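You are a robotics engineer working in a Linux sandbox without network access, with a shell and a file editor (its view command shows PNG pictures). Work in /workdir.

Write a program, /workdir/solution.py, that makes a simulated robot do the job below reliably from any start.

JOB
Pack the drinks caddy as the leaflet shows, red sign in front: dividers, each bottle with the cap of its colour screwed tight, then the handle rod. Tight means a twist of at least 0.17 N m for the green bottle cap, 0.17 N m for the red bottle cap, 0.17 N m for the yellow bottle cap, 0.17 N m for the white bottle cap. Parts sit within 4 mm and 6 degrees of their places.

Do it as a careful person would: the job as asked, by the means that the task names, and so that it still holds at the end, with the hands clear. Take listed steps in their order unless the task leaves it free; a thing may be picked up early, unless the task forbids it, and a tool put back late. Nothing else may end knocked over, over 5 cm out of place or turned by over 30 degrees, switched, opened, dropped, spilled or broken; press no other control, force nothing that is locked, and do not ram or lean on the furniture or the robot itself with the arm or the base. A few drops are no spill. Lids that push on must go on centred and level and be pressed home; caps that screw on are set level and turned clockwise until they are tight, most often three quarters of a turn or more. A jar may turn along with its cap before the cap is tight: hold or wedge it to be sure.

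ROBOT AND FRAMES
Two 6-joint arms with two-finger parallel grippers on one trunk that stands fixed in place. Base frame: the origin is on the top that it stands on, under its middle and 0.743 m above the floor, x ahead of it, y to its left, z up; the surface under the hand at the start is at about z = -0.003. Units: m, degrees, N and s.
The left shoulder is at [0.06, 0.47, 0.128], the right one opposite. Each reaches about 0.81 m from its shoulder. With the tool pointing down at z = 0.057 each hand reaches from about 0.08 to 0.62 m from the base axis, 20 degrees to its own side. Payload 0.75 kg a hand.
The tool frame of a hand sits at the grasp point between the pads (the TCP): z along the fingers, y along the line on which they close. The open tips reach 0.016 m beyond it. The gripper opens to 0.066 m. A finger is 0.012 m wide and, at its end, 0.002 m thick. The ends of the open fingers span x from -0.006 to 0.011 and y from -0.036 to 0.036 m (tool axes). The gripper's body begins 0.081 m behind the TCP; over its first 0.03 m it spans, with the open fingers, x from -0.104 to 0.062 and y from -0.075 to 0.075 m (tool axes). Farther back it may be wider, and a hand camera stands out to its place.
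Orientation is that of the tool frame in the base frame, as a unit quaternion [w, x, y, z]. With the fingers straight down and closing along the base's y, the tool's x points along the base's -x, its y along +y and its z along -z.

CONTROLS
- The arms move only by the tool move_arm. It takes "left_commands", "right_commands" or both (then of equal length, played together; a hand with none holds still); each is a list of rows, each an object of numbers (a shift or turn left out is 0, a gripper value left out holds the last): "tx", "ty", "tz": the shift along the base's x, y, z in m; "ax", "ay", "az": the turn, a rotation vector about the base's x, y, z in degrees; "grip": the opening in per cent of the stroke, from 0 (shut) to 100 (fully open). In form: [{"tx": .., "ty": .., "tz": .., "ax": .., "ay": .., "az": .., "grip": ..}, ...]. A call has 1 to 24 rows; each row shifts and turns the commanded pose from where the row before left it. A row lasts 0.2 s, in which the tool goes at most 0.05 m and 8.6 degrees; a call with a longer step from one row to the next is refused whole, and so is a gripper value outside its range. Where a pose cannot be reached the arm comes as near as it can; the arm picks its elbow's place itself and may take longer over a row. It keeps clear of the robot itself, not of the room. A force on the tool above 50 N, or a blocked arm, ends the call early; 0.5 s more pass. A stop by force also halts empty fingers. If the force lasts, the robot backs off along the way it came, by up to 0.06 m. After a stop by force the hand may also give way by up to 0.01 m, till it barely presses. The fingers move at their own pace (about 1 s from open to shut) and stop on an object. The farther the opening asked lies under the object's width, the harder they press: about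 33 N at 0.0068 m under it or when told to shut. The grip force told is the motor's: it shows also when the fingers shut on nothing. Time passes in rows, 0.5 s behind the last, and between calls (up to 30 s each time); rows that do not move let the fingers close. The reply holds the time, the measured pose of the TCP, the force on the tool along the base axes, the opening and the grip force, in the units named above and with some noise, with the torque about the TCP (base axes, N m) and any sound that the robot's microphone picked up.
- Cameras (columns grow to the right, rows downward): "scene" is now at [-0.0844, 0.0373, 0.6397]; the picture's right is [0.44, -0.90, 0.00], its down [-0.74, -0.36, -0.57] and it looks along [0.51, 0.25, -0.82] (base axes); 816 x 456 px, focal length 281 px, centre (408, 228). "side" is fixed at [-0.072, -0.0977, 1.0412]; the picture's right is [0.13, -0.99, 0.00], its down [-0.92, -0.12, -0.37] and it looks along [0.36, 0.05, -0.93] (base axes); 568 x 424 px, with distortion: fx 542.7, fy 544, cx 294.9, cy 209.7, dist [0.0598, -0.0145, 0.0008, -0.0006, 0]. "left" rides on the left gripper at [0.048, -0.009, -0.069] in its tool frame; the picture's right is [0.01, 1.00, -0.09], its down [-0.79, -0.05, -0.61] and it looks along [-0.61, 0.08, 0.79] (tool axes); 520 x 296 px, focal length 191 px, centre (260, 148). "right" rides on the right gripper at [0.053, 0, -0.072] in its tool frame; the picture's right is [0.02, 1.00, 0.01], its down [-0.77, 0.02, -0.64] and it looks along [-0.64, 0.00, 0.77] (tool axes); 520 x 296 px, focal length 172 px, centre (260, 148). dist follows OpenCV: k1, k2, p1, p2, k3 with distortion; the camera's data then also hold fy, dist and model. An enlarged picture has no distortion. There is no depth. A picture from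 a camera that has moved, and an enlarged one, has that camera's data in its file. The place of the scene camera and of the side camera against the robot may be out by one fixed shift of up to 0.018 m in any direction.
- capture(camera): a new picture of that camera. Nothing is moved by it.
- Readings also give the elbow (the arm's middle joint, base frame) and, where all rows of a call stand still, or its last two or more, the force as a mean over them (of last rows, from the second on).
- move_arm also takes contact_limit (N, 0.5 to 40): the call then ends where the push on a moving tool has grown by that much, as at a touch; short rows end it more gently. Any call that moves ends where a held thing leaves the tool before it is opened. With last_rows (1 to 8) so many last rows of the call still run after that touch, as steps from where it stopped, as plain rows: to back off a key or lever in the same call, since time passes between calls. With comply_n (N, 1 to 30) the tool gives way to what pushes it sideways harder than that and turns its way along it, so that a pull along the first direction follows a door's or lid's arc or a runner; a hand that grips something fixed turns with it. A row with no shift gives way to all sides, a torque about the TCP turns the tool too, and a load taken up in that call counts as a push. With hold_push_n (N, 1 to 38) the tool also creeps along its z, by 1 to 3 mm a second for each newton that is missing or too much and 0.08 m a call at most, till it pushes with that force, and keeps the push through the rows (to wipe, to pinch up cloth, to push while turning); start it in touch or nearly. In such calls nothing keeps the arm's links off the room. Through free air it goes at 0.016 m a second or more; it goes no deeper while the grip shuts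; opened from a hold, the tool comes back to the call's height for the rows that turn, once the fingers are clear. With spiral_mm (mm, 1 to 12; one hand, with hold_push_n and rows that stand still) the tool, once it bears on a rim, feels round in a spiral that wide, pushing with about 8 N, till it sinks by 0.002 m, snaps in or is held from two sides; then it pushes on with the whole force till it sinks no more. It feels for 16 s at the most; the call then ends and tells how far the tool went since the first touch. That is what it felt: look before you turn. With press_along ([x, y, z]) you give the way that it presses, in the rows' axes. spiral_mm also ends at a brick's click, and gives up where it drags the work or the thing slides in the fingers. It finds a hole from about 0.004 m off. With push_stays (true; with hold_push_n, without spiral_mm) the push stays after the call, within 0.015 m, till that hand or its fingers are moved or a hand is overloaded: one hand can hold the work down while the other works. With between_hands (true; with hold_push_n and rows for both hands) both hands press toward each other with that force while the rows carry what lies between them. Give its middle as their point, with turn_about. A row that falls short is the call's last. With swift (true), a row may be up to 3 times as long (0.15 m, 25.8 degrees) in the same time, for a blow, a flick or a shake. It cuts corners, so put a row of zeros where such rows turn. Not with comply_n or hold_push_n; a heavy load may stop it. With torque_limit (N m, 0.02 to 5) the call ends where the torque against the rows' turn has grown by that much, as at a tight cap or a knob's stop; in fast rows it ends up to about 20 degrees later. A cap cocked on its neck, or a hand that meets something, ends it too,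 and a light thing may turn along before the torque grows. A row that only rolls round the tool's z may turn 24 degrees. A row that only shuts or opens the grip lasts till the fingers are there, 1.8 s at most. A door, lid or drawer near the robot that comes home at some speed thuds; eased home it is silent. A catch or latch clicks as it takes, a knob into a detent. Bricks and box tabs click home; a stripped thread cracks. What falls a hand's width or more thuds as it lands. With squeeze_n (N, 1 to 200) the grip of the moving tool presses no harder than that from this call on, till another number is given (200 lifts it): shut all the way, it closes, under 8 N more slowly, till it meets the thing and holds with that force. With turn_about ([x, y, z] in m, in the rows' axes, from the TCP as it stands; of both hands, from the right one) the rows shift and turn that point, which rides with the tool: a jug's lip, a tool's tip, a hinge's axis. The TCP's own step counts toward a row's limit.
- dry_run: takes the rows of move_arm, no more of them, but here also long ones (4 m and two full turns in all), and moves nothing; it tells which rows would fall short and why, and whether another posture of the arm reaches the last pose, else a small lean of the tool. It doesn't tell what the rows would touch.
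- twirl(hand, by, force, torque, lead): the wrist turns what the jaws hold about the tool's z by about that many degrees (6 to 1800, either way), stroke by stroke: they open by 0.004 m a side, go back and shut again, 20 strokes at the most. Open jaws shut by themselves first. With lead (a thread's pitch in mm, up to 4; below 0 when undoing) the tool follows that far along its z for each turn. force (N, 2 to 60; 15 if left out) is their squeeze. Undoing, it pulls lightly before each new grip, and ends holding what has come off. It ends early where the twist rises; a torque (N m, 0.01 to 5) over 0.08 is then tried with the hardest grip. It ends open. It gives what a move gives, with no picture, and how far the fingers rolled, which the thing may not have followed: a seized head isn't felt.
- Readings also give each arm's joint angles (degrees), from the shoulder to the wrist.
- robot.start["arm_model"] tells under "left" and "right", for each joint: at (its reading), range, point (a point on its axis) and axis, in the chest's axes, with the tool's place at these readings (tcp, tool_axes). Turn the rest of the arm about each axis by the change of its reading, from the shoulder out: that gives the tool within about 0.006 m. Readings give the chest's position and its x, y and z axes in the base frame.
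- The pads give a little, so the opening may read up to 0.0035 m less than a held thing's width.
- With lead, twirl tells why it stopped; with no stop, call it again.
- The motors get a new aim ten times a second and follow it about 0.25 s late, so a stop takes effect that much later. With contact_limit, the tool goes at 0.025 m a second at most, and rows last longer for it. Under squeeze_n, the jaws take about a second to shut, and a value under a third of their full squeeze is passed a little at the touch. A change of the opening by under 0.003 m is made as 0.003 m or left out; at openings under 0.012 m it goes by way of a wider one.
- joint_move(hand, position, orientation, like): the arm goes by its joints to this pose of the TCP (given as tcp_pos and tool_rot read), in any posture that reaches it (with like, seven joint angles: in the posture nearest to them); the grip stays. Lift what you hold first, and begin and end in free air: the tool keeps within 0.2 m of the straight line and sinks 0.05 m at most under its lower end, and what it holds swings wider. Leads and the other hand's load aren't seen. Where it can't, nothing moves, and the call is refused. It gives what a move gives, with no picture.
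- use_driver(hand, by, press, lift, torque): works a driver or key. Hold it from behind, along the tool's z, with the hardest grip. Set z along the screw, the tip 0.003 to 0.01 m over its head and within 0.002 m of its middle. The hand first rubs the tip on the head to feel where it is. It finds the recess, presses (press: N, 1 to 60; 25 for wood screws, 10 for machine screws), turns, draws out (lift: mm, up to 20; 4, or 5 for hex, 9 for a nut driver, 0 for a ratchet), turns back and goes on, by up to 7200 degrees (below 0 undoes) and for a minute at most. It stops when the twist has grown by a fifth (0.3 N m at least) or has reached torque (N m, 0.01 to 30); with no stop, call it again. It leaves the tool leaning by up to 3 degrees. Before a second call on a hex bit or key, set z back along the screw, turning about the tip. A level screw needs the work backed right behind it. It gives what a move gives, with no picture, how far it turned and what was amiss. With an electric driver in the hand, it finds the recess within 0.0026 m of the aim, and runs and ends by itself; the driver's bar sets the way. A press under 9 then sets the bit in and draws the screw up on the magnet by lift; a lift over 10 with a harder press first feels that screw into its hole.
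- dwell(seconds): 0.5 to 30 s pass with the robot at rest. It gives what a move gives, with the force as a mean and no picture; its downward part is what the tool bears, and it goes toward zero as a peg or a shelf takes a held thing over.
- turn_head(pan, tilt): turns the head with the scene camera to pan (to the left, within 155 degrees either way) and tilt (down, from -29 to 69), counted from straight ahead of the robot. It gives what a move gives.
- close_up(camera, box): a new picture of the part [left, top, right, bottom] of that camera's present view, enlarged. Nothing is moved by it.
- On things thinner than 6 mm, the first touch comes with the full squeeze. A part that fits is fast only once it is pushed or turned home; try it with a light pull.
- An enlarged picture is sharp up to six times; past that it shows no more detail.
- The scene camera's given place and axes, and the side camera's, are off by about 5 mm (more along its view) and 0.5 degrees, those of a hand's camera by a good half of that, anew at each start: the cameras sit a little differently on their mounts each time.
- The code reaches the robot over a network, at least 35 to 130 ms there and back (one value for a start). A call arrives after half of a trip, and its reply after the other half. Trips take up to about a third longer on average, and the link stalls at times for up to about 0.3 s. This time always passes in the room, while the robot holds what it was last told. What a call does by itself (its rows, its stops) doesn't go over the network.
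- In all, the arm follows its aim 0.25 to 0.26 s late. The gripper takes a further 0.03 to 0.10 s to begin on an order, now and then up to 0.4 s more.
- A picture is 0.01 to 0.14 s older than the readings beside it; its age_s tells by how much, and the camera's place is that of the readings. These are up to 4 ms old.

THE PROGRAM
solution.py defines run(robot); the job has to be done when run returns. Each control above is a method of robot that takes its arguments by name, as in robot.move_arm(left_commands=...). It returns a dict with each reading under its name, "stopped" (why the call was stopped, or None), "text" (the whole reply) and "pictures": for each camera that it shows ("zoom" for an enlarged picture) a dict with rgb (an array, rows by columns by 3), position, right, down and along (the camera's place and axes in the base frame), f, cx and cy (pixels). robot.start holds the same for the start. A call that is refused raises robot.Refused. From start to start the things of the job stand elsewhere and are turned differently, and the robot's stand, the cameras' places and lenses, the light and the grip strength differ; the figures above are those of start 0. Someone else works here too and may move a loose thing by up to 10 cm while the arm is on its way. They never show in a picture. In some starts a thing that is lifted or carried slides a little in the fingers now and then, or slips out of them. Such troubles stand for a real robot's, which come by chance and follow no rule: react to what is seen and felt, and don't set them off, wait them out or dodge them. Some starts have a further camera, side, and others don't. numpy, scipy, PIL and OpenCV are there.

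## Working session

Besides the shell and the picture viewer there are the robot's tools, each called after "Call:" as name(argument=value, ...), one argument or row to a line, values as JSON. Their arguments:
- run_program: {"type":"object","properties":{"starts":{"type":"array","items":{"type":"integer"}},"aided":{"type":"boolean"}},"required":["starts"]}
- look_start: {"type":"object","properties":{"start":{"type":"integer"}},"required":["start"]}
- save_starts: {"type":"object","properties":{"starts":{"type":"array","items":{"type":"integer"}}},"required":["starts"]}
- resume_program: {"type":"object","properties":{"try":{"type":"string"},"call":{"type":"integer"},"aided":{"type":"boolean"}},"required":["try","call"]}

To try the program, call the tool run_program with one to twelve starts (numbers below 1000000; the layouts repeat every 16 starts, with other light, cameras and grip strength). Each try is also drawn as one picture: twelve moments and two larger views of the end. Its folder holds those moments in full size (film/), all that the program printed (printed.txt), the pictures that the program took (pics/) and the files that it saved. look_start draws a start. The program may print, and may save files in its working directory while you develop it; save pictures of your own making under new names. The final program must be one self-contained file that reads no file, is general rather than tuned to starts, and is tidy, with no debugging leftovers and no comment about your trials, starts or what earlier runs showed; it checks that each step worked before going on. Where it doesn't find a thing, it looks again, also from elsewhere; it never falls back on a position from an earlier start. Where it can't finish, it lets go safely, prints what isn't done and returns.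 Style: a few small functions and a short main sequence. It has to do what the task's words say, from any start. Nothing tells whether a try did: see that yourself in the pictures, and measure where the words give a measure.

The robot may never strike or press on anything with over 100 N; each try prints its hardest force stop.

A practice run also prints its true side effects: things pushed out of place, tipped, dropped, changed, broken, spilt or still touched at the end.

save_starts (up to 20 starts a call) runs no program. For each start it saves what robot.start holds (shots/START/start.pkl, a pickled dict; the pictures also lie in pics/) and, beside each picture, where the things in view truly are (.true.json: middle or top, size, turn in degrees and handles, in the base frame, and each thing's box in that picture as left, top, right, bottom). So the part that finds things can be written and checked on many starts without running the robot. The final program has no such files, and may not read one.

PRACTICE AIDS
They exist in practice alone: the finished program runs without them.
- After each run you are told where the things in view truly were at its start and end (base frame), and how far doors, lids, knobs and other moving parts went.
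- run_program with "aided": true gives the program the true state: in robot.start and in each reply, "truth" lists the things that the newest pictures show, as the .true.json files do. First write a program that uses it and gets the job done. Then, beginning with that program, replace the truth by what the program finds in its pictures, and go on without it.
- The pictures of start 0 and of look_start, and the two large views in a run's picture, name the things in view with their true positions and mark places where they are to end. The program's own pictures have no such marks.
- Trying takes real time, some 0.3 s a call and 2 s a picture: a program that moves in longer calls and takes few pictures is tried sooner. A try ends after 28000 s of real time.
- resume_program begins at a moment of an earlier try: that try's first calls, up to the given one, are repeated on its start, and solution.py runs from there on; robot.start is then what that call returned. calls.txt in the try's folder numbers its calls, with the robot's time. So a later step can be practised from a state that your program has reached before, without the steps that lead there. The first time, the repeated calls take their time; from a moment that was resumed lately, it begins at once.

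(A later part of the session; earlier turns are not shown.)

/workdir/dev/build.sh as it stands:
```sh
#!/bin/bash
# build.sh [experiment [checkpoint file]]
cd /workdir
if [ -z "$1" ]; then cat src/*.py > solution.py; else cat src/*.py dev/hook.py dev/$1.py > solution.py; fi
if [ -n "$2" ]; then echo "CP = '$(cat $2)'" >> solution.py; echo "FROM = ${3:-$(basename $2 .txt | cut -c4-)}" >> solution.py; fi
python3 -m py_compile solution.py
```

```bash
cd /workdir && cat src/g_handling.py src/f_planning.py
```

```text
# ---------------------------------------------------------------- handling

CADDY_SPOT = pose((0.185, -0.04, 0), rot(0, 0, -90))
BOTTLE_WIDTHS, NECK_WIDTH = (40, 50), 26
SEATED = [2, 2, 1.2, 0.3, 0.3, 3]
SLIDING, ROCKING = [2, 2, 0, 0, 0, 1.2], [2, 2, 0.7, 0.6, 0.6, 1.2]


def play(load):
    """Standard deviations of a load's pose in the fingers. A divider lies flat on the pads; a bottle in its cell stays upright."""
    if load.shape is CAP:
        return [1.5, 0.5, 1.5, 0.3, 0.4, 1]
    if load.shape not in (LONG, SHORT) or abs(load.seat[1, 1]) < 0.5:
        return [1, 0.5, 1, 0.2, 0.2, 1] if load.height else [1.5, 0.5, 1.5, 1.5, 3, 1]
    turn = np.degrees(np.cross(load.seat[:3, 1], (0, np.sign(load.seat[1, 1]), 0)))
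    load.seat = pose(PINCH, rot(turn)) @ pose(-PINCH) @ load.seat
    return [1.5, 0.3, 1.5, 0.3, 3, 0.3]


def look(rig, arm, target, margin=25, witness=False):
    """Correct the poses of an arm, its load and a target by its camera, and by the other arm's as a witness.

    A witness that has stood still also tells how the caddy has moved. Returns the share of each part's edges seen.
    """
    arms = [other for other in rig.arms if witness and other is not arm and other.wide_open()] + [arm]
    points = np.vstack([part.bounds(margin) for part in rig.known() if target.rides(part) or part is arm.load])
    views, known = [rig.view(points, a) for a in arms], rig.known()
    scene, held = ([part for part in known if part.rides(arm) == flag] for flag in (False, True))
    if target.rides(rig.caddy) and target in scene and margin < 50:
        scene = [part for part in scene if part.rides(rig.caddy)]
    free = {a: a.doubt() for a in arms}
    for a, view in zip(arms, views):
        if free[a][0] < 1 and witness and rig.caddy in scene:
            free[rig.caddy] = ROCKING if rig.rod.carrier else SLIDING
            match(rig.caddy, free[rig.caddy], [view], scene, known, (0, 2, 5, 12))
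        else:
            free[a] = np.maximum(free[a], 0.35)
            match(a, free[a], [view], scene, known, (0, 2, 4) if free[a][0] < 2 else (1, 1.5, 2.2, 3, 4))
        a.seen = a.read
    if held:
        free[arm.load] = play(arm.load)
        match(arm.load, free[arm.load], views, held, known, (0, 1, 2, 4))
        resolve(views, arm.load, known, arm.load.aliases)
    if target in scene and target is not rig.caddy:
        free[target] = freedom(target, 3, 2, 7 if target.fallen() else 20 if target.shape is BOTTLE else 3)
        if target.carrier and target.height:
            free[target] = SEATED
            target.stand(target.height)
        match(target, free[target], views, [part for part in scene if part.rides(target)], known, (1, 2))
        resolve(views, target, known, target.aliases)
    shares = fit(views, scene + held, free, known, (2, 1.3, 1))
    return {**shares, target: 0} if not target.carrier and wrong_colour(rig, views[-1], target) else shares


def forget(rig, part, disproved):
    """A part that is loose has to be found anew."""
    if not any(other.carrier for other in rig.known() if other.rides(part)):
        part.known = False
        part.disproved += [part.T[:3, 3]] * bool(disproved)


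def behold(rig, arm, part, margin, witness=False):
    """Look at a part. If the pictures do not show what is expected, nothing is learnt from them."""
    before = {thing: thing.T for thing in [*rig.arms, *rig.known()]}
    shares = look(rig, arm, part, margin, witness)
    overall = max(shares["all"], (shares["all"] + shares[part]) / 2)
    due = 1.2 if part.shape is ROD and not part.carrier else 0.65
    if min(overall / 0.85, shares[part] / due, shares[arm.load or part] / 0.5) < rig.clarity * 0.97 ** min(rig.retries, 4):
        for thing, T in before.items():
            thing.T = T
        if not arm.load:
            forget(rig, part, shares[part] < 0.2)
        raise Trouble(f"the {part.name} is not as expected")


def lookout(rig, arm):
    """A pose at the side from which an arm's camera watches the caddy. The posts hide its back row from the front."""
    at = np.array([0.32 if rig.behind else 0.05, 0.285 * arm.side, 0.23])
    x, y, _ = (rig.caddy.T if rig.caddy.known else CADDY_SPOT)[:3, 3] - at
    return pose(at, rot(0, 0, np.degrees(np.arctan2(y, x))) @ rot(0, -15, 0) @ DOWN)


def park(rig, arm):
    """Take an arm to its lookout, and open its fingers wide if they are empty."""
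    if arm.bracing:
        return
    if norm(gap(arm.T, lookout(rig, arm))[0]) > 0.04:
        travel(rig, arm, lookout(rig, arm))
    if not arm.wide_open() and not arm.load:
        arm.grip(STROKE)


def gauge(rig):
    """The head cannot tell size from distance: scale the parts about it till the fingertips look their true size.

    Then shift it and them to where the arms' readings put them.
    """
    eye, ratios = rig.head.T[:3, 3], []
    for arm in rig.arms:
        rig.clarity = min(rig.clarity, look(rig, arm, rig.caddy, 120)[rig.caddy] + 0.02)
        tips = Body("fingertips", fingertip_shape(STROKE), arm.T)
        view = rig.view(tips.bounds(15))
        view.hands = []
        share = match(tips, [4, 4, 4, 0.2, 0.2, 0.2], [view], [tips], (), (1, 2))
        if share > 0.35:
            ratios.append(norm(tips.T[:3, 3] - eye) / norm(arm.T[:3, 3] - eye))
    ratio = np.clip(np.mean(ratios or 1), 0.96, 1.04)
    for thing in [*rig.arms, *rig.known()]:
        thing.T = nudged(thing.T, (ratio - 1) * (thing.T[:3, 3] - eye))
    for part in rig.known():
        part.scale *= ratio
    drift = np.mean([arm.error[0] for arm in rig.arms], axis=0)
    for thing in [rig.head, *rig.arms, *rig.known()]:
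        thing.T = nudged(thing.T, -drift)
    rig.table = rig.caddy.T[2, 3]


def survey(rig, needed):
    """Find the parts whose places are not known: by the head camera, and then by each hand's from above."""
    for least in (0.5, 0.38):
        if len(rig.known()) < len(rig.parts):
            for arm in rig.arms:
                park(rig, arm)
            for points in (IN_SIGHT, CLOSE_BY)[:1 + bool(rig.retries)]:
                find_missing(rig, rig.view(points), least)
        for arm, x, y, yaw in ((rig.right, 0.36, -0.19, 55), (rig.left, 0.28, 0.3, -85)):
            if not all(part.known for part in needed) and rig.caddy.known and not arm.load:
                travel(rig, arm, pose((x, y, 0.26), rot(0, 0, yaw) @ DOWN))
                look(rig, arm, rig.caddy, 400)
                view = rig.view(grid((0.12, 0.55), (y + 0.05, y - 0.25 * arm.side), (0, 0.12)), arm)
                find_missing(rig, view, least - 0.05)
                park(rig, arm)
        if all(part.known for part in needed):
            return
        for part in needed:
            part.disproved.clear()
    raise Trouble("cannot find: " + ", ".join(part.name for part in needed if not part.known))


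def reach_round(rig, arms, part, grasps, goals, opening):
    """Bring open fingers round a part, so that it can go to one of the goals. Returns arm, grasp and goal."""
    for back, margin in [(0.07, 80)] + 3 * [(0.03, 35)]:
        merit, arm, hold, goal = choose(rig, arms, part, grasps, goals, opening - 4)
        if merit < 0:
            forget(rig, part, rig.retries)
            raise Trouble(f"there is no way to take the {part.name}")
        arms = [arm]
        if part.carrier not in rig.arms:
            park(rig, rig.left if arm is rig.right else rig.right)
        if abs(arm.opening - opening) > 3:
            arm.grip(opening)
        travel(rig, arm, along(part.T @ hold, -back))
        behold(rig, arm, part, margin, witness=bool(part.carrier))
        if norm(np.r_[arm.miss(along(part.T @ hold, -0.03))]) < 13:
            break
    if arm.feed(part.T @ hold, (part.T @ hold)[:3, 2], 6, 11):
        arm.settle(part.T @ hold, 1.7)
    if norm(arm.miss(part.T @ hold)[0]) > 6:
        arm.failures.append(part.T @ hold)
        raise Trouble(f"the fingers do not get round the {part.name}")
    return arm, hold, goal


def clasp(arm, part, widths):
    """Shut the fingers, and check that they stop at one of the part's widths. From a bottle's collar they move up to its neck."""
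    arm.grip(0)
    if widths == NECK_WIDTH and 2.5 < arm.opening - NECK_WIDTH * part.scale < 10:
        higher, part.T = raised(arm.T, 3.5 * MM), raised(part.T, 3.5 * MM)
        arm.grip(arm.opening + 8)
        arm.settle(higher, 0.8)
        arm.grip(0)
    if not any(max(width - 4, 1) < arm.opening < width + 2.5 for width in np.ravel(widths) * part.scale):
        arm.failures.append(arm.T)
        raise Trouble(f"the fingers missed the {part.name}")


def pick(rig, arms, part, grasps, goals, widths, spare=18):
    """Take hold of a part, unless it is held. Returns the arm and the goal that suits its grasp."""
    if part.carrier in arms:
        arm = part.carrier
        return arm, max(goals, key=lambda goal: min(ease(rig, arm, holding(arm, goal), arm.opening, part), 0.3)
                        - 0.001 * norm(gap(part.T, goal.T)[1]))
    arm, hold, goal = reach_round(rig, arms, part, grasps, goals, min(np.max(widths) * part.scale + spare, STROKE))
    clasp(arm, part, widths)
    arm.load, arm.origin = part, Placed(part.seat, part.carrier)
    part.ride(arm)
    part.seat[1, 3] -= apply(part.seat @ hold, PINCH)[1]
    return arm, goal


def held_width(rig, part):
    return part.carrier.opening if part.carrier in rig.arms else 0


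def lift(rig, arm):
    """Raise the load clear of what it stood on or in."""
    inside = arm.load.distance(rig.caddy) < 10
    height = rig.table + (0.11 if inside else 0.05) - arm.load.bounds()[:, 2].min()
    if height > 0:
        arm.reach(raised(arm.T, height), 0.012)


def release(arm, carrier=None, wider=10):
    """Let go of the load and draw the fingers back."""
    if arm.load:
        arm.load.ride(carrier)
    arm.load = None
    arm.grip(arm.opening + wider)
    arm.reach(along(arm.T, -0.045), 0.012)


def clings(arm):
    """Shut the fingers to feel whether what they let go has come along on one of them. If not, they open again."""
    opening = arm.opening
    arm.grip(0)
    if arm.opening > 1:
        return True
    arm.grip(opening)
    return False


def holding(arm, place, short=0):
    """The tool pose that holds the load at a place, or so many mm short of it."""
    return place.T @ pose(-short * MM * arm.load.shape.way) @ inv(arm.load.seat)


def set_down(rig, arm, place):
    travel(rig, arm, raised(holding(arm, place), 0.025))
    arm.feed(raised(holding(arm, place), -0.02))
    release(arm, place.carrier)


def bring(rig, arm, place, short):
    """Carry the load to so many mm short of a place. Where that is narrow, it goes in by eye from the roomiest side."""
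    def room(aside):
        T = nudged(holding(arm, place, short), aside)
        return min(*clearances(rig, T, arm.opening, arm.load), 26, 100 * arm.slack(T))

    distances = np.arange(10) * 0.01
    way = min(prism(circle(1, 16), 2, 0, 0.6), key=lambda way: sum(1 / max(room(d * way), 0.5) for d in distances))
    far = max(distances, key=lambda d: room(d * way) - 40 * d)
    travel(rig, arm, nudged(holding(arm, place, short), far * way))
    for distance in np.linspace(far, 0, int(np.ceil(far / 0.035)) + 1)[1:]:
        behold(rig, arm, rig.caddy, 10, witness=True)
        arm.feed(nudged(holding(arm, place, short), distance * way), -unit(way), 8, 15)


def shortfall(arm, place):
    """How far the load still has to go along its way to a place (mm), and that way."""
    way = place.T[:3, :3] @ arm.load.shape.way
    return arm.miss(holding(arm, place))[0] @ way, way


def advance(rig, arm, place, *stages):
    """Feed the load by eye to each of some distances short of a place (mm). False if something blocks it."""
    target = next((part for part in reversed(rig.known()) if place.rides(part)), rig.caddy)
    for short in stages:
        distance, way = shortfall(arm, place)
        if distance > short + 2 or short == stages[-1]:
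            behold(rig, arm, target, 10, witness=True)
            if arm.opening < 1:
                raise Trouble(f"the {arm.load.name} has slipped out")
            if not arm.feed(holding(arm, place, short), way, limit=4 if way[2] < -0.5 else 14):
                return False
    return True


def goes_in(rig, arm, place, *stages):
    """Advance, and see whether the load has got there or has pushed the caddy along."""
    free = advance(rig, arm, place, *stages)
    behold(rig, arm, rig.caddy, 10, witness=True)
    return shortfall(arm, place)[0] < stages[-1] + 4 * free


def withdraw(arm, place, short):
    arm.feed(holding(arm, place, short), -shortfall(arm, place)[1], 8, 20)


def enter(rig, arm, mouth, depth=9, asides=(0, 0, 0, 0)):
    """Feed the load so deep into a mouth. Where it meets the rim, draw it back and try again a little aside (mm)."""
    for aside in asides:
        if goes_in(rig, arm, Placed(pose((0, aside * MM, 0)), mouth), 15, 5, -depth):
            return
        withdraw(arm, mouth, 20)
    raise Trouble(f"the {arm.load.name} does not go in")


def seat(rig, arm, place, wider, drops=(5, 5, 8)):
    """Feed the load the rest of the way to its place, and let go. Returns how far it had to drop.

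    Where it binds, draw it back a little and try again.
    """
    part = arm.load
    for drop in drops:
        arm.feed(holding(arm, place, 0.5), step=6, limit=6)
        behold(rig, arm, place.carrier, 10, witness=True)
        distance, in_hand = shortfall(arm, place)[0], part.seat
        if distance < drop:
            release(arm, place.carrier, wider)
            if clings(arm):
                arm.load, part.carrier, part.seat = part, arm, in_hand
                raise Trouble(f"the {part.name} clings to a finger")
            part.aliases = ()
            part.stand(place.seat[2, 3])
            return distance
        withdraw(arm, place, distance + 4)
    raise Trouble(f"the {part.name} is stuck")


def align(rig, arm, place):
    """Hold the load at a place, as exactly as the cameras can tell."""
    for _ in range(4):
        arm.settle(holding(arm, place), 0.6)
        behold(rig, arm, rig.caddy, 10, witness=True)
        if norm(arm.miss(holding(arm, place))[0][:2]) < 1.4:
            break


def inspect(rig, part, sd, witnesses=(), aliases=()):
    """With both hands aside, see by the head camera how a part sits in the caddy. Returns the share of its edges seen."""
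    for arm in rig.arms:
        park(rig, arm)
    find_caddy(rig)
    views, packed, known = [rig.view(rig.caddy.bounds(30), arm) for arm in (*witnesses, None)], rig.packed(), rig.known()
    free = {rig.caddy: ROCKING, **{arm: arm.doubt() for arm in witnesses}}
    for arm, view in zip(witnesses, views):
        match(arm, free[arm], [view], packed, known, (1, 2, 4))
    fit(views, packed, free, known)
    match(part, sd, views, [other for other in packed if other.rides(part)], known, (1, 2))
    resolve(views, part, known, aliases)
    return fit(views, packed, {**free, part: sd}, known, (2, 1.3, 1))[part]


def deviation(part, place):
    """How far a part is from a place: sideways and upward in mm, and turned in degrees."""
    shift = gap(place.T, part.T)[0] / MM
    return np.array([norm(shift[:2]), shift[2], abs(wrap(heading(part.T) - heading(place.T), 180))])


def offset(rig, arm, part, place):
    behold(rig, arm, part, 30, witness=True)
    return deviation(part, place)


# ---------------------------------------------------------------- planning

CRASH = 1000


def leeway(rig, arm, T):
    """The arm's slack at a pose, or less if the hand is near the table or the leaflet that leans behind the parts."""
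    x, _, z = apply(T, [PINCH, *HAND_CORNERS]).T
    return min(arm.slack(T), (z[1:].min() - rig.table - 0.024) / 0.03, (rig.back + LEAFLET_LEAN * z - x).min() / 0.03)


def clearances(rig, T, opening, load=None, ignore=None):
    """The room in mm between each part and a hand at T with its load."""
    tool = Placed(T)
    moving = [Body("", hand_shape(round(opening)), carrier=tool)]
    moving += [Body("", load.shape, load.seat, load.scale, tool)] if load else []
    return np.array([min(body.distance(part) for body in moving) for part in rig.known()
                     if not part.rides(ignore) and not part.rides(load)] + [ROOMY])


def leg_cost(rig, arm, start, goal, bound=CRASH):
    """The length of a straight move, plus penalties for passing near things or the ends of the arm's range, or high with a load."""
    cost, widest = norm(gap(start, goal)[0]), -np.inf
    for T in arm.line(start, goal, 0.01):
        room = clearances(rig, T, arm.opening, arm.load)
        low = (apply(T, arm.pivot()[:3, 3])[2] - rig.table) / MM - 5
        cost += 0.75 * (np.maximum(1 - np.r_[room, low] / ROOMY, 0) ** 3).sum() + CRASH * (room < np.minimum(widest - 4, 3)).any()
        cost += 10 * max(0.2 - leeway(rig, arm, T), 0) + 1.5 * max(T[0, 3] - 0.45, 0)
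        cost += max(low - 120, 0) * MM if arm.load and arm.load.shape in (BOTTLE, LONG, SHORT) else 0
        widest = np.maximum(widest, room)
        if cost > bound:
            break
    return cost


def detours(rig, arm, T):
    """Ways (cost, poses) from a pose into the open: up or aside, and from there on toward the arm's own side."""
    sides = ((0, 0), (-0.06, 0), (0.06, 0), (-0.11, 0), (0.11, 0), (0, 0.1 * arm.side))
    ends = [nudged(T, (*side, up)) for up in (0, 0.04, 0.09, 0.14) for side in sides]
    ways = sorted(((leg_cost(rig, arm, T, end), [end]) for end in ends), key=lambda way: way[0])
    return ways + [(cost + leg_cost(rig, arm, end, far), [end, far]) for cost, (end,) in ways[:8]
                   for far in [nudged(end, (0, 0.18 * arm.side, 0))]]


def travel(rig, arm, goal):
    """Go to a pose by the cheapest way: straight, or by a detour at either end."""
    best, stops = leg_cost(rig, arm, arm.T, goal), []
    if best > norm(gap(arm.T, goal)[0]) + 0.1:
        ways = [(a + b + norm(gap(A[-1], B[-1])[0]), a + b, A, B)
                for (a, A), (b, B) in product(detours(rig, arm, arm.T), detours(rig, arm, goal))]
        for least, ends, A, B in sorted(ways, key=lambda way: way[0]):
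            cost = ends + leg_cost(rig, arm, A[-1], B[-1], min(best, CRASH) - ends) if least < 0.9 * best else best
            if cost < best:
                best, stops = cost, A + B[::-1]
    if best > CRASH:
        raise Trouble(f"there is no free way for the {arm.name} hand")
    for T in (*stops, goal):
        if norm(np.r_[arm.miss(T)]) > 12 or T is goal:
            arm.reach(T, 0.02 if arm.load else 0.03)


def grasp(part, point, azimuth, tilt):
    """The pose of the tool, in the part's frame, that pinches one of its points."""
    return part.at(point, rot(0, 0, azimuth) @ rot(0, tilt, 0) @ DOWN) @ pose(-PINCH)


def ease(rig, arm, T, opening, part):
    """How comfortable a hand pose is: below 0 it is out of reach or collides, 1 is all that can be asked.

    Each grip that has failed there halves it.
    """
    slack = min(leeway(rig, arm, T), arm.slack(raised(T, 0.08)) + 0.1, arm.slack(along(T, -0.06)) + 0.1)
    failures = sum(norm(shift) < 0.01 and norm(turn) < 35 for shift, turn in (gap(F, T) for F in arm.failures))
    return slack if slack < 0 else min(2 * slack, 1, clearances(rig, T, opening, ignore=part).min() / 15) / 2 ** failures


def choose(rig, arms, part, grasps, goals, opening):
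    """The best (merit, arm, grasp, goal) to take a part from where it is to one of the goals.

    The first arm is taken if it does well enough.
    """
    options = []
    for arm in arms:
        if any(option[0] > 0.3 for option in options):
            break
        rated = {}
        for hold, bonus in grasps:
            T = part.T @ hold
            here = ease(rig, arm, T, opening, part) + 0.2
            bonus -= 0.0005 * norm(gap(arm.T, T)[1]) + 0.1 * norm(gap(arm.T, T)[0])
            for goal in goals if here > 0 else ():
                key = tuple((goal.T @ hold).round(3).flat)
                there = rated[key] = rated.get(key) or ease(rig, arm, goal.T @ hold, opening - 6, part)
                options.append((min(here, there) + 0.1 * (here + there) + bonus, arm, hold, goal))
    return max(options, key=lambda option: option[0], default=(-1, None, None, None))
```

```bash
cd /workdir && rm -rf w/src_056 && cp -r src w/src_056 && dev/build.sh e10 && df -h /workdir | tail -n 1 && du -sh runs
```

```text
/dev/vda        252G   19G   63G  23% /
18G	runs
```

Call:
run_program(
  starts=[111,118,120,121,122,123,124,125,126,127,128,129],
)

```text
start 111: the program ran to its end; ended at 2008 s after 1960 calls; force stops 0; side effects: none; picture: runs/056_start111/film.png
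truly, at the start (base frame, m): drinks caddy middle [0.151, -0.071, 0.091], turned 95.0 degrees; long pale divider middle [0.293, 0.222, 0.035], turned 169.0 degrees; short dark divider middle [0.285, 0.14, 0.035], turned 118.0 degrees; cane juice bottle middle [0.449, -0.073, 0.059], turned 107.0 degrees; rose drink bottle middle [0.345, -0.142, 0.059], turned -42.0 degrees; turmeric drink bottle middle [0.361, -0.063, 0.059], turned 105.0 degrees; coconut milk bottle middle [0.43, -0.147, 0.059], turned 29.0 degrees; handle rod middle [0.306, 0.293, 0.019], turned -11.0 degrees; green bottle cap middle [0.158, 0.115, 0.01], turned 124.0 degrees; red bottle cap middle [0.285, 0.05, 0.01], turned -55.0 degrees; yellow bottle cap middle [0.247, 0.081, 0.01], turned -22.0 degrees; white bottle cap middle [0.34, 0.075, 0.01], turned 97.0 degrees; bottle tray middle [0.386, -0.114, -0.003], turned -100.0 degrees; divider board middle [0.286, 0.186, 0.004], turned -11.0 degrees; leaflet middle [0.59, -0.222, 0.127], turned -95.0 degrees; packed snack box middle [0.639, 0.139, 0.222], turned -92.0 degrees
truly, at the end (base frame, m): drinks caddy middle [0.183, -0.043, 0.091], turned -91.0 degrees; long pale divider middle [0.183, -0.042, 0.032], turned 88.0 degrees; short dark divider middle [0.182, -0.043, 0.032], turned -1.0 degrees; cane juice bottle middle [0.16, -0.011, 0.062], turned 90.0 degrees; rose drink bottle middle [0.156, -0.075, 0.062], turned -90.0 degrees; turmeric drink bottle middle [0.21, -0.01, 0.062], turned 90.0 degrees; coconut milk bottle middle [0.21, -0.073, 0.062], turned -91.0 degrees; handle rod middle [0.183, -0.041, 0.173], turned -91.0 degrees; green bottle cap middle [0.16, -0.011, 0.12], turned -36.0 degrees; red bottle cap middle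 [0.156, -0.075, 0.12], turned 40.0 degrees; yellow bottle cap middle [0.21, -0.01, 0.12], turned -139.0 degrees; white bottle cap middle [0.21, -0.073, 0.12], turned -98.0 degrees; divider board middle [0.286, 0.189, 0.004], turned -11.0 degrees

start 118: the program ran to its end; ended at 2052 s after 2043 calls; force stops 0; side effects: none; picture: runs/056_start118/film.png
truly, at the start (base frame, m): drinks caddy middle [0.229, -0.027, 0.093], turned 142.0 degrees; long pale divider middle [0.324, 0.283, 0.038], turned 40.0 degrees; short dark divider middle [0.31, 0.208, 0.038], turned 179.0 degrees; cane juice bottle middle [0.417, -0.087, 0.062], turned 93.0 degrees; rose drink bottle middle [0.487, 0.006, 0.062], turned -83.0 degrees; turmeric drink bottle middle [0.429, -0.008, 0.062], turned 89.0 degrees; coconut milk bottle middle [0.484, -0.078, 0.062], turned -154.0 degrees; handle rod middle [0.311, 0.351, 0.022], turned 179.0 degrees; green bottle cap middle [0.216, 0.149, 0.013], turned -88.0 degrees; red bottle cap middle [0.27, 0.148, 0.013], turned 130.0 degrees; yellow bottle cap middle [0.394, 0.112, 0.013], turned 39.0 degrees; white bottle cap middle [0.341, 0.147, 0.013], turned -55.0 degrees; bottle tray middle [0.455, -0.045, 0.001], turned -87.0 degrees; divider board middle [0.31, 0.244, 0.007], turned -1.0 degrees; leaflet middle [0.663, -0.128, 0.13], turned -86.0 degrees; packed snack box middle [0.639, 0.24, 0.218], turned -87.0 degrees
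truly, at the end (base frame, m): drinks caddy middle [0.191, -0.041, 0.093], turned -93.0 degrees; long pale divider middle [0.19, -0.041, 0.035], turned 87.0 degrees; short dark divider middle [0.191, -0.041, 0.035], turned -2.0 degrees; cane juice bottle middle [0.167, -0.009, 0.064], turned 88.0 degrees; rose drink bottle middle [0.164, -0.072, 0.064], turned -92.0 degrees; turmeric drink bottle middle [0.219, -0.011, 0.064], turned 85.0 degrees; coconut milk bottle middle [0.217, -0.073, 0.064], turned 86.0 degrees; handle rod middle [0.191, -0.04, 0.174], turned 87.0 degrees; green bottle cap middle [0.167, -0.009, 0.122], turned 43.0 degrees; red bottle cap middle [0.164, -0.072, 0.122], turned 55.0 degrees; yellow bottle cap middle [0.219, -0.011, 0.122], turned 64.0 degrees; white bottle cap middle [0.217, -0.073, 0.122], turned 154.0 degrees; divider board middle [0.31, 0.245, 0.007], turned -1.0 degrees

start 120: the program ran to its end; ended at 2063 s after 1952 calls; force stops 0; side effects: none; picture: runs/056_start120/film.png
truly, at the start (base frame, m): drinks caddy middle [0.196, -0.048, 0.092], turned -76.0 degrees; long pale divider middle [0.292, 0.277, 0.04], turned 0.0 degrees; short dark divider middle [0.293, 0.211, 0.04], turned -31.0 degrees; cane juice bottle middle [0.395, -0.1, 0.063], turned 86.0 degrees; rose drink bottle middle [0.489, -0.092, 0.063], turned 28.0 degrees; turmeric drink bottle middle [0.488, -0.018, 0.063], turned 91.0 degrees; coconut milk bottle middle [0.391, -0.035, 0.063], turned -94.0 degrees; handle rod middle [0.291, 0.344, 0.025], turned 1.0 degrees; green bottle cap middle [0.316, 0.152, 0.017], turned 86.0 degrees; red bottle cap middle [0.274, 0.127, 0.017], turned 117.0 degrees; yellow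 bottle cap middle [0.362, 0.155, 0.017], turned 17.0 degrees; white bottle cap middle [0.219, 0.154, 0.017], turned 134.0 degrees; divider board middle [0.292, 0.244, 0.011], turned 1.0 degrees; bottle tray middle [0.431, -0.062, 0.006], turned -88.0 degrees; packed snack box middle [0.65, 0.257, 0.224], turned -85.0 degrees; packed snack box middle [0.661, 0.256, 0.171], turned -88.0 degrees
truly, at the end (base frame, m): drinks caddy middle [0.177, -0.032, 0.092], turned -89.0 degrees; long pale divider middle [0.177, -0.032, 0.037], turned -89.0 degrees; short dark divider middle [0.177, -0.031, 0.037], turned -179.0 degrees; cane juice bottle middle [0.152, -0.002, 0.064], turned 89.0 degrees; rose drink bottle middle [0.154, -0.063, 0.064], turned -91.0 degrees; turmeric drink bottle middle [0.202, -0.003, 0.064], turned 91.0 degrees; coconut milk bottle middle [0.203, -0.061, 0.064], turned 88.0 degrees; handle rod middle [0.177, -0.033, 0.168], turned -89.0 degrees; green bottle cap middle [0.152, -0.002, 0.118], turned -99.0 degrees; red bottle cap middle [0.154, -0.063, 0.118], turned -171.0 degrees; yellow bottle cap middle [0.202, -0.003, 0.118], turned -136.0 degrees; white bottle cap middle [0.203, -0.061, 0.118], turned -128.0 degrees; divider board middle [0.291, 0.25, 0.011], turned 1.0 degrees

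start 121: the program ran to its end; ended at 1988 s after 1948 calls; force stops 0; side effects: none; picture: runs/056_start121/film.png
truly, at the start (base frame, m): drinks caddy middle [0.261, -0.075, 0.089], turned -69.0 degrees; long pale divider middle [0.268, 0.274, 0.034], turned -172.0 degrees; short dark divider middle [0.287, 0.207, 0.034], turned 57.0 degrees; cane juice bottle middle [0.402, -0.073, 0.058], turned 122.0 degrees; rose drink bottle middle [0.456, 0.002, 0.058], turned 123.0 degrees; turmeric drink bottle middle [0.475, -0.058, 0.058], turned 17.0 degrees; coconut milk bottle middle [0.373, 0.007, 0.058], turned -154.0 degrees; handle rod middle [0.258, 0.343, 0.019], turned -172.0 degrees; green bottle cap middle [0.363, 0.131, 0.01], turned 151.0 degrees; red bottle cap middle [0.216, 0.107, 0.01], turned -2.0 degrees; yellow bottle cap middle [0.315, 0.129, 0.01], turned -70.0 degrees; white bottle cap middle [0.261, 0.132, 0.01], turned 160.0 degrees; divider board middle [0.273, 0.239, 0.004], turned 8.0 degrees; bottle tray middle [0.419, -0.032, -0.002], turned -75.0 degrees; packed snack box middle [0.614, 0.278, 0.216], turned -97.0 degrees; packed snack box middle [0.624, 0.274, 0.163], turned -99.0 degrees
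truly, at the end (base frame, m): drinks caddy middle [0.189, -0.043, 0.089], turned -91.0 degrees; long pale divider middle [0.189, -0.042, 0.031], turned 89.0 degrees; short dark divider middle [0.189, -0.042, 0.031], turned 179.0 degrees; cane juice bottle middle [0.163, -0.012, 0.06], turned 87.0 degrees; rose drink bottle middle [0.162, -0.073, 0.06], turned 88.0 degrees; turmeric drink bottle middle [0.216, -0.013, 0.06], turned 87.0 degrees; coconut milk bottle middle [0.216, -0.073, 0.06], turned 87.0 degrees; handle rod middle [0.189, -0.043, 0.168], turned -91.0 degrees; green bottle cap middle [0.163, -0.012, 0.117], turned 5.0 degrees; red bottle cap middle [0.162, -0.073, 0.117], turned 108.0 degrees; yellow bottle cap middle [0.216, -0.013, 0.117], turned 110.0 degrees; white bottle cap middle [0.216, -0.073, 0.117], turned -89.0 degrees; divider board middle [0.272, 0.241, 0.004], turned 8.0 degrees

start 122: the program ran to its end; ended at 1913 s after 1947 calls; force stops 0; side effects: none; picture: runs/056_start122/film.png
truly, at the start (base frame, m): drinks caddy middle [0.203, -0.024, 0.086], turned -71.0 degrees; long pale divider middle [0.282, 0.245, 0.035], turned 179.0 degrees; short dark divider middle [0.277, 0.198, 0.035], turned -142.0 degrees; cane juice bottle middle [0.447, -0.032, 0.058], turned -78.0 degrees; rose drink bottle middle [0.376, -0.027, 0.058], turned 79.0 degrees; turmeric drink bottle middle [0.465, -0.104, 0.058], turned -163.0 degrees; coconut milk bottle middle [0.379, -0.104, 0.058], turned 104.0 degrees; handle rod middle [0.264, 0.323, 0.021], turned 180.0 degrees; green bottle cap middle [0.192, 0.109, 0.013], turned -88.0 degrees; red bottle cap middle [0.348, 0.147, 0.013], turned 40.0 degrees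; yellow bottle cap middle [0.295, 0.153, 0.013], turned -81.0 degrees; white bottle cap middle [0.257, 0.11, 0.013], turned -53.0 degrees; bottle tray middle [0.429, -0.074, 0.003], turned -85.0 degrees; divider board middle [0.263, 0.226, 0.007], turned 0.0 degrees; packed snack box middle [0.618, 0.268, 0.22], turned -86.0 degrees; packed snack box middle [0.629, 0.267, 0.168], turned -88.0 degrees
truly, at the end (base frame, m): drinks caddy middle [0.185, -0.039, 0.086], turned -89.0 degrees; long pale divider middle [0.184, -0.039, 0.032], turned -89.0 degrees; short dark divider middle [0.184, -0.039, 0.032], turned -179.0 degrees; cane juice bottle middle [0.161, -0.011, 0.059], turned -92.0 degrees; rose drink bottle middle [0.161, -0.068, 0.059], turned -87.0 degrees; turmeric drink bottle middle [0.208, -0.011, 0.059], turned -90.0 degrees; coconut milk bottle middle [0.21, -0.067, 0.059], turned -92.0 degrees; handle rod middle [0.185, -0.04, 0.16], turned -90.0 degrees; green bottle cap middle [0.161, -0.011, 0.112], turned 143.0 degrees; red bottle cap middle [0.161, -0.068, 0.112], turned -19.0 degrees; yellow bottle cap middle [0.208, -0.011, 0.112], turned -173.0 degrees; white bottle cap middle [0.21, -0.067, 0.112], turned -118.0 degrees; divider board middle [0.263, 0.228, 0.007], turned 0.0 degrees

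start 123: the program ran to its end; ended at 1972 s after 2004 calls; force stops 0; side effects: none; picture: runs/056_start123/film.png
truly, at the start (base frame, m): drinks caddy middle [0.199, -0.02, 0.095], turned -109.0 degrees; long pale divider middle [0.298, 0.272, 0.041], turned -169.0 degrees; short dark divider middle [0.297, 0.227, 0.041], turned 158.0 degrees; cane juice bottle middle [0.366, 0.001, 0.065], turned -3.0 degrees; rose drink bottle middle [0.37, -0.081, 0.065], turned -175.0 degrees; turmeric drink bottle middle [0.455, -0.053, 0.065], turned -11.0 degrees; coconut milk bottle middle [0.458, 0.03, 0.065], turned 133.0 degrees; handle rod middle [0.281, 0.364, 0.026], turned -173.0 degrees; green bottle cap middle [0.269, 0.177, 0.018], turned -125.0 degrees; red bottle cap middle [0.243, 0.131, 0.018], turned -35.0 degrees; yellow bottle cap middle [0.342, 0.143, 0.018], turned -44.0 degrees; white bottle cap middle [0.369, 0.182, 0.018], turned 98.0 degrees; bottle tray middle [0.425, -0.021, 0.006], turned -87.0 degrees; divider board middle [0.293, 0.261, 0.012], turned 7.0 degrees; packed snack box middle [0.611, 0.271, 0.233], turned -82.0 degrees; packed snack box middle [0.623, 0.27, 0.174], turned -84.0 degrees
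truly, at the end (base frame, m): drinks caddy middle [0.18, -0.046, 0.095], turned -88.0 degrees; long pale divider middle [0.179, -0.045, 0.038], turned 92.0 degrees; short dark divider middle [0.179, -0.045, 0.038], turned 2.0 degrees; cane juice bottle middle [0.155, -0.015, 0.067], turned -89.0 degrees; rose drink bottle middle [0.156, -0.078, 0.067], turned 94.0 degrees; turmeric drink bottle middle [0.206, -0.014, 0.067], turned 90.0 degrees; coconut milk bottle middle [0.207, -0.076, 0.067], turned 89.0 degrees; handle rod middle [0.18, -0.045, 0.174], turned -88.0 degrees; green bottle cap middle [0.155, -0.015, 0.123], turned 88.0 degrees; red bottle cap middle [0.156, -0.078, 0.123], turned -135.0 degrees; yellow bottle cap middle [0.206, -0.014, 0.123], turned -120.0 degrees; white bottle cap middle [0.207, -0.076, 0.123], turned 80.0 degrees; divider board middle [0.293, 0.261, 0.012], turned 7.0 degrees; red checked towel middle [0.115, -0.68, 0.022], its own corners [[0.207, -0.622, 0.009], [0.144, -0.703, 0.0], [0.027, -0.773, 0.0], [0.145, -0.625, 0.019]], 20% lying open

start 124: the program ran to its end; ended at 1709 s after 1696 calls; force stops 0; side effects: none; picture: runs/056_start124/film.png
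truly, at the start (base frame, m): drinks caddy middle [0.174, -0.051, 0.09], turned -133.0 degrees; long pale divider middle [0.232, 0.264, 0.038], turned -167.0 degrees; short dark divider middle [0.247, 0.2, 0.038], turned 51.0 degrees; cane juice bottle middle [0.44, -0.003, 0.061], turned -45.0 degrees; rose drink bottle middle [0.368, -0.082, 0.061], turned -61.0 degrees; turmeric drink bottle middle [0.431, -0.079, 0.061], turned 33.0 degrees; coconut milk bottle middle [0.373, -0.015, 0.061], turned -85.0 degrees; handle rod middle [0.217, 0.329, 0.024], turned -167.0 degrees; green bottle cap middle [0.25, 0.127, 0.015], turned -106.0 degrees; red bottle cap middle [0.285, 0.156, 0.015], turned -163.0 degrees; yellow bottle cap middle [0.346, 0.161, 0.015], turned 50.0 degrees; white bottle cap middle [0.186, 0.133, 0.015], turned -76.0 degrees; bottle tray middle [0.403, -0.054, 0.005], turned -82.0 degrees; packed snack box middle [0.557, 0.25, 0.225], turned -80.0 degrees; packed snack box middle [0.567, 0.249, 0.171], turned -83.0 degrees; divider board middle [0.24, 0.232, 0.01], turned 13.0 degrees
truly, at the end (base frame, m): drinks caddy middle [0.182, -0.037, 0.09], turned -90.0 degrees; long pale divider middle [0.182, -0.036, 0.035], turned 90.0 degrees; short dark divider middle [0.182, -0.036, 0.035], turned 0.0 degrees; cane juice bottle middle [0.158, -0.007, 0.063], turned -93.0 degrees; rose drink bottle middle [0.158, -0.066, 0.063], turned -89.0 degrees; turmeric drink bottle middle [0.207, -0.009, 0.063], turned 87.0 degrees; coconut milk bottle middle [0.208, -0.067, 0.063], turned 89.0 degrees; handle rod middle [0.182, -0.039, 0.165], turned -90.0 degrees; green bottle cap middle [0.158, -0.007, 0.116], turned 116.0 degrees; red bottle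 cap middle [0.158, -0.066, 0.116], turned 107.0 degrees; yellow bottle cap middle [0.207, -0.009, 0.116], turned 73.0 degrees; white bottle cap middle [0.208, -0.067, 0.116], turned -109.0 degrees; divider board middle [0.24, 0.233, 0.01], turned 13.0 degrees

start 125: the program ran to its end; ended at 1802 s after 1749 calls; force stops 0; side effects: none; picture: runs/056_start125/film.png
truly, at the start (base frame, m): drinks caddy middle [0.257, -0.048, 0.091], turned 98.0 degrees; long pale divider middle [0.278, 0.249, 0.039], turned 148.0 degrees; short dark divider middle [0.274, 0.182, 0.039], turned 177.0 degrees; cane juice bottle middle [0.39, -0.106, 0.062], turned -160.0 degrees; rose drink bottle middle [0.472, -0.112, 0.062], turned -135.0 degrees; turmeric drink bottle middle [0.488, -0.043, 0.062], turned -39.0 degrees; coconut milk bottle middle [0.422, -0.035, 0.062], turned 1.0 degrees; handle rod middle [0.281, 0.316, 0.024], turned 177.0 degrees; green bottle cap middle [0.303, 0.128, 0.016], turned -159.0 degrees; red bottle cap middle [0.249, 0.128, 0.016], turned -8.0 degrees; yellow bottle cap middle [0.347, 0.099, 0.016], turned -142.0 degrees; white bottle cap middle [0.2, 0.104, 0.016], turned -126.0 degrees; divider board middle [0.276, 0.216, 0.01], turned -3.0 degrees; bottle tray middle [0.438, -0.069, 0.005], turned -108.0 degrees; packed snack box middle [0.635, 0.213, 0.226], turned -83.0 degrees; packed snack box middle [0.645, 0.212, 0.171], turned -86.0 degrees
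truly, at the end (base frame, m): drinks caddy middle [0.177, -0.042, 0.091], turned -93.0 degrees; long pale divider middle [0.176, -0.042, 0.036], turned 87.0 degrees; short dark divider middle [0.177, -0.042, 0.036], turned -2.0 degrees; cane juice bottle middle [0.154, -0.012, 0.064], turned -91.0 degrees; rose drink bottle middle [0.151, -0.07, 0.064], turned 90.0 degrees; turmeric drink bottle middle [0.202, -0.014, 0.064], turned 86.0 degrees; coconut milk bottle middle [0.201, -0.073, 0.064], turned 86.0 degrees; handle rod middle [0.177, -0.042, 0.167], turned 87.0 degrees; green bottle cap middle [0.154, -0.012, 0.118], turned 163.0 degrees; red bottle cap middle [0.151, -0.07, 0.118], turned -17.0 degrees; yellow bottle cap middle [0.202, -0.014, 0.118], turned -77.0 degrees; white bottle cap middle [0.201, -0.073, 0.118], turned -2.0 degrees; divider board middle [0.276, 0.217, 0.01], turned -3.0 degrees

start 126: the program ran to its end; ended at 1917 s after 1889 calls; force stops 0; side effects: none; picture: runs/056_start126/film.png
truly, at the start (base frame, m): drinks caddy middle [0.184, -0.022, 0.094], turned -99.0 degrees; long pale divider middle [0.285, 0.261, 0.038], turned 179.0 degrees; short dark divider middle [0.29, 0.203, 0.038], turned 179.0 degrees; cane juice bottle middle [0.414, -0.181, 0.063], turned 159.0 degrees; rose drink bottle middle [0.341, -0.073, 0.063], turned 82.0 degrees; turmeric drink bottle middle [0.425, -0.095, 0.063], turned -85.0 degrees; coconut milk bottle middle [0.34, -0.164, 0.063], turned -106.0 degrees; handle rod middle [0.287, 0.332, 0.023], turned 179.0 degrees; green bottle cap middle [0.207, 0.117, 0.014], turned -13.0 degrees; red bottle cap middle [0.377, 0.108, 0.014], turned -76.0 degrees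; yellow bottle cap middle [0.269, 0.105, 0.014], turned -133.0 degrees; white bottle cap middle [0.314, 0.139, 0.014], turned -108.0 degrees; packed snack box middle [0.613, 0.192, 0.223], turned -93.0 degrees; divider board middle [0.285, 0.225, 0.008], turned -1.0 degrees; bottle tray middle [0.381, -0.118, 0.001], turned -96.0 degrees; packed snack box middle [0.623, 0.189, 0.168], turned -95.0 degrees
truly, at the end (base frame, m): drinks caddy middle [0.187, -0.041, 0.094], turned -89.0 degrees; long pale divider middle [0.186, -0.041, 0.035], turned 91.0 degrees; short dark divider middle [0.186, -0.041, 0.035], turned -179.0 degrees; cane juice bottle middle [0.159, -0.011, 0.065], turned 89.0 degrees; rose drink bottle middle [0.161, -0.073, 0.065], turned -91.0 degrees; turmeric drink bottle middle [0.213, -0.009, 0.065], turned -90.0 degrees; coconut milk bottle middle [0.214, -0.071, 0.065], turned -90.0 degrees; handle rod middle [0.187, -0.041, 0.175], turned 91.0 degrees; green bottle cap middle [0.159, -0.011, 0.123], turned -164.0 degrees; red bottle cap middle [0.161, -0.073, 0.123], turned 25.0 degrees; yellow bottle cap middle [0.213, -0.009, 0.123], turned 53.0 degrees; white bottle cap middle [0.214, -0.071, 0.123], turned -22.0 degrees; divider board middle [0.285, 0.225, 0.008], turned -1.0 degrees; bottle tray middle [0.381, -0.118, 0.001], turned -96.0 degrees

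start 127: the program ran to its end; ended at 2074 s after 2018 calls; force stops 0; side effects: none; picture: runs/056_start127/film.png
truly, at the start (base frame, m): drinks caddy middle [0.151, -0.071, 0.091], turned 95.0 degrees; long pale divider middle [0.293, 0.222, 0.035], turned 169.0 degrees; short dark divider middle [0.285, 0.14, 0.035], turned 118.0 degrees; cane juice bottle middle [0.449, -0.073, 0.059], turned 107.0 degrees; rose drink bottle middle [0.345, -0.142, 0.059], turned -42.0 degrees; turmeric drink bottle middle [0.361, -0.063, 0.059], turned 105.0 degrees; coconut milk bottle middle [0.43, -0.147, 0.059], turned 29.0 degrees; handle rod middle [0.306, 0.293, 0.019], turned -11.0 degrees; green bottle cap middle [0.158, 0.115, 0.01], turned 124.0 degrees; red bottle cap middle [0.285, 0.05, 0.01], turned -55.0 degrees; yellow bottle cap middle [0.247, 0.081, 0.01], turned -22.0 degrees; white bottle cap middle [0.34, 0.075, 0.01], turned 97.0 degrees; divider board middle [0.286, 0.186, 0.004], turned -11.0 degrees; bottle tray middle [0.386, -0.114, -0.003], turned -100.0 degrees; leaflet middle [0.59, -0.222, 0.127], turned -95.0 degrees; packed snack box middle [0.639, 0.139, 0.222], turned -92.0 degrees
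truly, at the end (base frame, m): drinks caddy middle [0.183, -0.045, 0.091], turned -91.0 degrees; long pale divider middle [0.182, -0.045, 0.032], turned 89.0 degrees; short dark divider middle [0.183, -0.045, 0.032], turned -1.0 degrees; cane juice bottle middle [0.158, -0.014, 0.062], turned 90.0 degrees; rose drink bottle middle [0.156, -0.078, 0.062], turned -93.0 degrees; turmeric drink bottle middle [0.21, -0.014, 0.062], turned 89.0 degrees; coconut milk bottle middle [0.209, -0.076, 0.062], turned -93.0 degrees; handle rod middle [0.183, -0.045, 0.173], turned -91.0 degrees; green bottle cap middle [0.158, -0.014, 0.12], turned -24.0 degrees; red bottle cap middle [0.156, -0.078, 0.12], turned 82.0 degrees; yellow bottle cap middle [0.21, -0.014, 0.12], turned -141.0 degrees; white bottle cap middle [0.209, -0.076, 0.12], turned -111.0 degrees; divider board middle [0.286, 0.188, 0.004], turned -11.0 degrees

start 128: the program ran to its end; ended at 2083 s after 1880 calls; force stops 0; side effects: none; picture: runs/056_start128/film.png
truly, at the start (base frame, m): drinks caddy middle [0.231, -0.067, 0.096], turned -118.0 degrees; long pale divider middle [0.345, 0.263, 0.04], turned -127.0 degrees; short dark divider middle [0.341, 0.192, 0.04], turned 177.0 degrees; cane juice bottle middle [0.503, -0.119, 0.065], turned 55.0 degrees; rose drink bottle middle [0.494, -0.048, 0.065], turned -9.0 degrees; turmeric drink bottle middle [0.416, -0.023, 0.065], turned -97.0 degrees; coconut milk bottle middle [0.413, -0.117, 0.065], turned 61.0 degrees; handle rod middle [0.349, 0.334, 0.025], turned 177.0 degrees; green bottle cap middle [0.314, 0.108, 0.016], turned 149.0 degrees; red bottle cap middle [0.423, 0.136, 0.016], turned 68.0 degrees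; yellow bottle cap middle [0.364, 0.12, 0.016], turned -163.0 degrees; white bottle cap middle [0.254, 0.117, 0.016], turned 6.0 degrees; divider board middle [0.343, 0.228, 0.01], turned -3.0 degrees; bottle tray middle [0.454, -0.08, 0.004], turned -99.0 degrees; packed snack box middle [0.689, 0.19, 0.228], turned -88.0 degrees; packed snack box middle [0.699, 0.188, 0.171], turned -90.0 degrees
truly, at the end (base frame, m): drinks caddy middle [0.188, -0.046, 0.096], turned -94.0 degrees; long pale divider middle [0.188, -0.045, 0.037], turned -94.0 degrees; short dark divider middle [0.188, -0.045, 0.037], turned 176.0 degrees; cane juice bottle middle [0.165, -0.013, 0.067], turned 83.0 degrees; rose drink bottle middle [0.16, -0.075, 0.067], turned -97.0 degrees; turmeric drink bottle middle [0.217, -0.017, 0.067], turned -95.0 degrees; coconut milk bottle middle [0.213, -0.079, 0.067], turned -94.0 degrees; handle rod middle [0.188, -0.048, 0.177], turned 86.0 degrees; green bottle cap middle [0.165, -0.013, 0.124], turned -28.0 degrees; red bottle cap middle [0.16, -0.075, 0.124], turned 117.0 degrees; yellow bottle cap middle [0.217, -0.017, 0.124], turned 52.0 degrees; white bottle cap middle [0.213, -0.079, 0.124], turned -112.0 degrees; divider board middle [0.342, 0.23, 0.01], turned -4.0 degrees; red checked towel middle [0.082, -0.682, 0.019], its own corners [[0.181, -0.636, 0.007], [0.108, -0.709, -0.002], [-0.016, -0.765, -0.002], [0.119, -0.631, 0.016]], 20% lying open

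start 129: the program ran to its end; ended at 1968 s after 1938 calls; force stops 0; side effects: none; picture: runs/056_start129/film.png
truly, at the start (base frame, m): drinks caddy middle [0.206, -0.065, 0.099], turned -76.0 degrees; long pale divider middle [0.256, 0.25, 0.041], turned -47.0 degrees; short dark divider middle [0.27, 0.174, 0.041], turned -178.0 degrees; cane juice bottle middle [0.45, -0.132, 0.066], turned -124.0 degrees; rose drink bottle middle [0.432, -0.022, 0.066], turned 8.0 degrees; turmeric drink bottle middle [0.366, -0.117, 0.066], turned 117.0 degrees; coconut milk bottle middle [0.364, -0.042, 0.066], turned -84.0 degrees; handle rod middle [0.263, 0.323, 0.025], turned -178.0 degrees; green bottle cap middle [0.308, 0.107, 0.015], turned 113.0 degrees; red bottle cap middle [0.252, 0.109, 0.015], turned -36.0 degrees; yellow bottle cap middle [0.192, 0.106, 0.015], turned 157.0 degrees; white bottle cap middle [0.374, 0.1, 0.015], turned -162.0 degrees; divider board middle [0.268, 0.211, 0.009], turned 2.0 degrees; bottle tray middle [0.406, -0.09, 0.002], turned -82.0 degrees; packed snack box middle [0.616, 0.211, 0.23], turned -96.0 degrees; leaflet middle [0.633, -0.168, 0.125], turned -89.0 degrees
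truly, at the end (base frame, m): drinks caddy middle [0.179, -0.039, 0.099], turned -90.0 degrees; long pale divider middle [0.179, -0.038, 0.038], turned -90.0 degrees; short dark divider middle [0.179, -0.039, 0.038], turned -180.0 degrees; cane juice bottle middle [0.153, -0.007, 0.069], turned -93.0 degrees; rose drink bottle middle [0.151, -0.071, 0.069], turned -89.0 degrees; turmeric drink bottle middle [0.208, -0.007, 0.069], turned -92.0 degrees; coconut milk bottle middle [0.207, -0.073, 0.069], turned 88.0 degrees; handle rod middle [0.179, -0.039, 0.184], turned -90.0 degrees; green bottle cap middle [0.153, -0.007, 0.129], turned -164.0 degrees; red bottle cap middle [0.151, -0.071, 0.129], turned -55.0 degrees; yellow bottle cap middle [0.208, -0.007, 0.129], turned -71.0 degrees; white bottle cap middle [0.207, -0.073, 0.129], turned -34.0 degrees; divider board middle [0.268, 0.213, 0.009], turned 2.0 degrees
```

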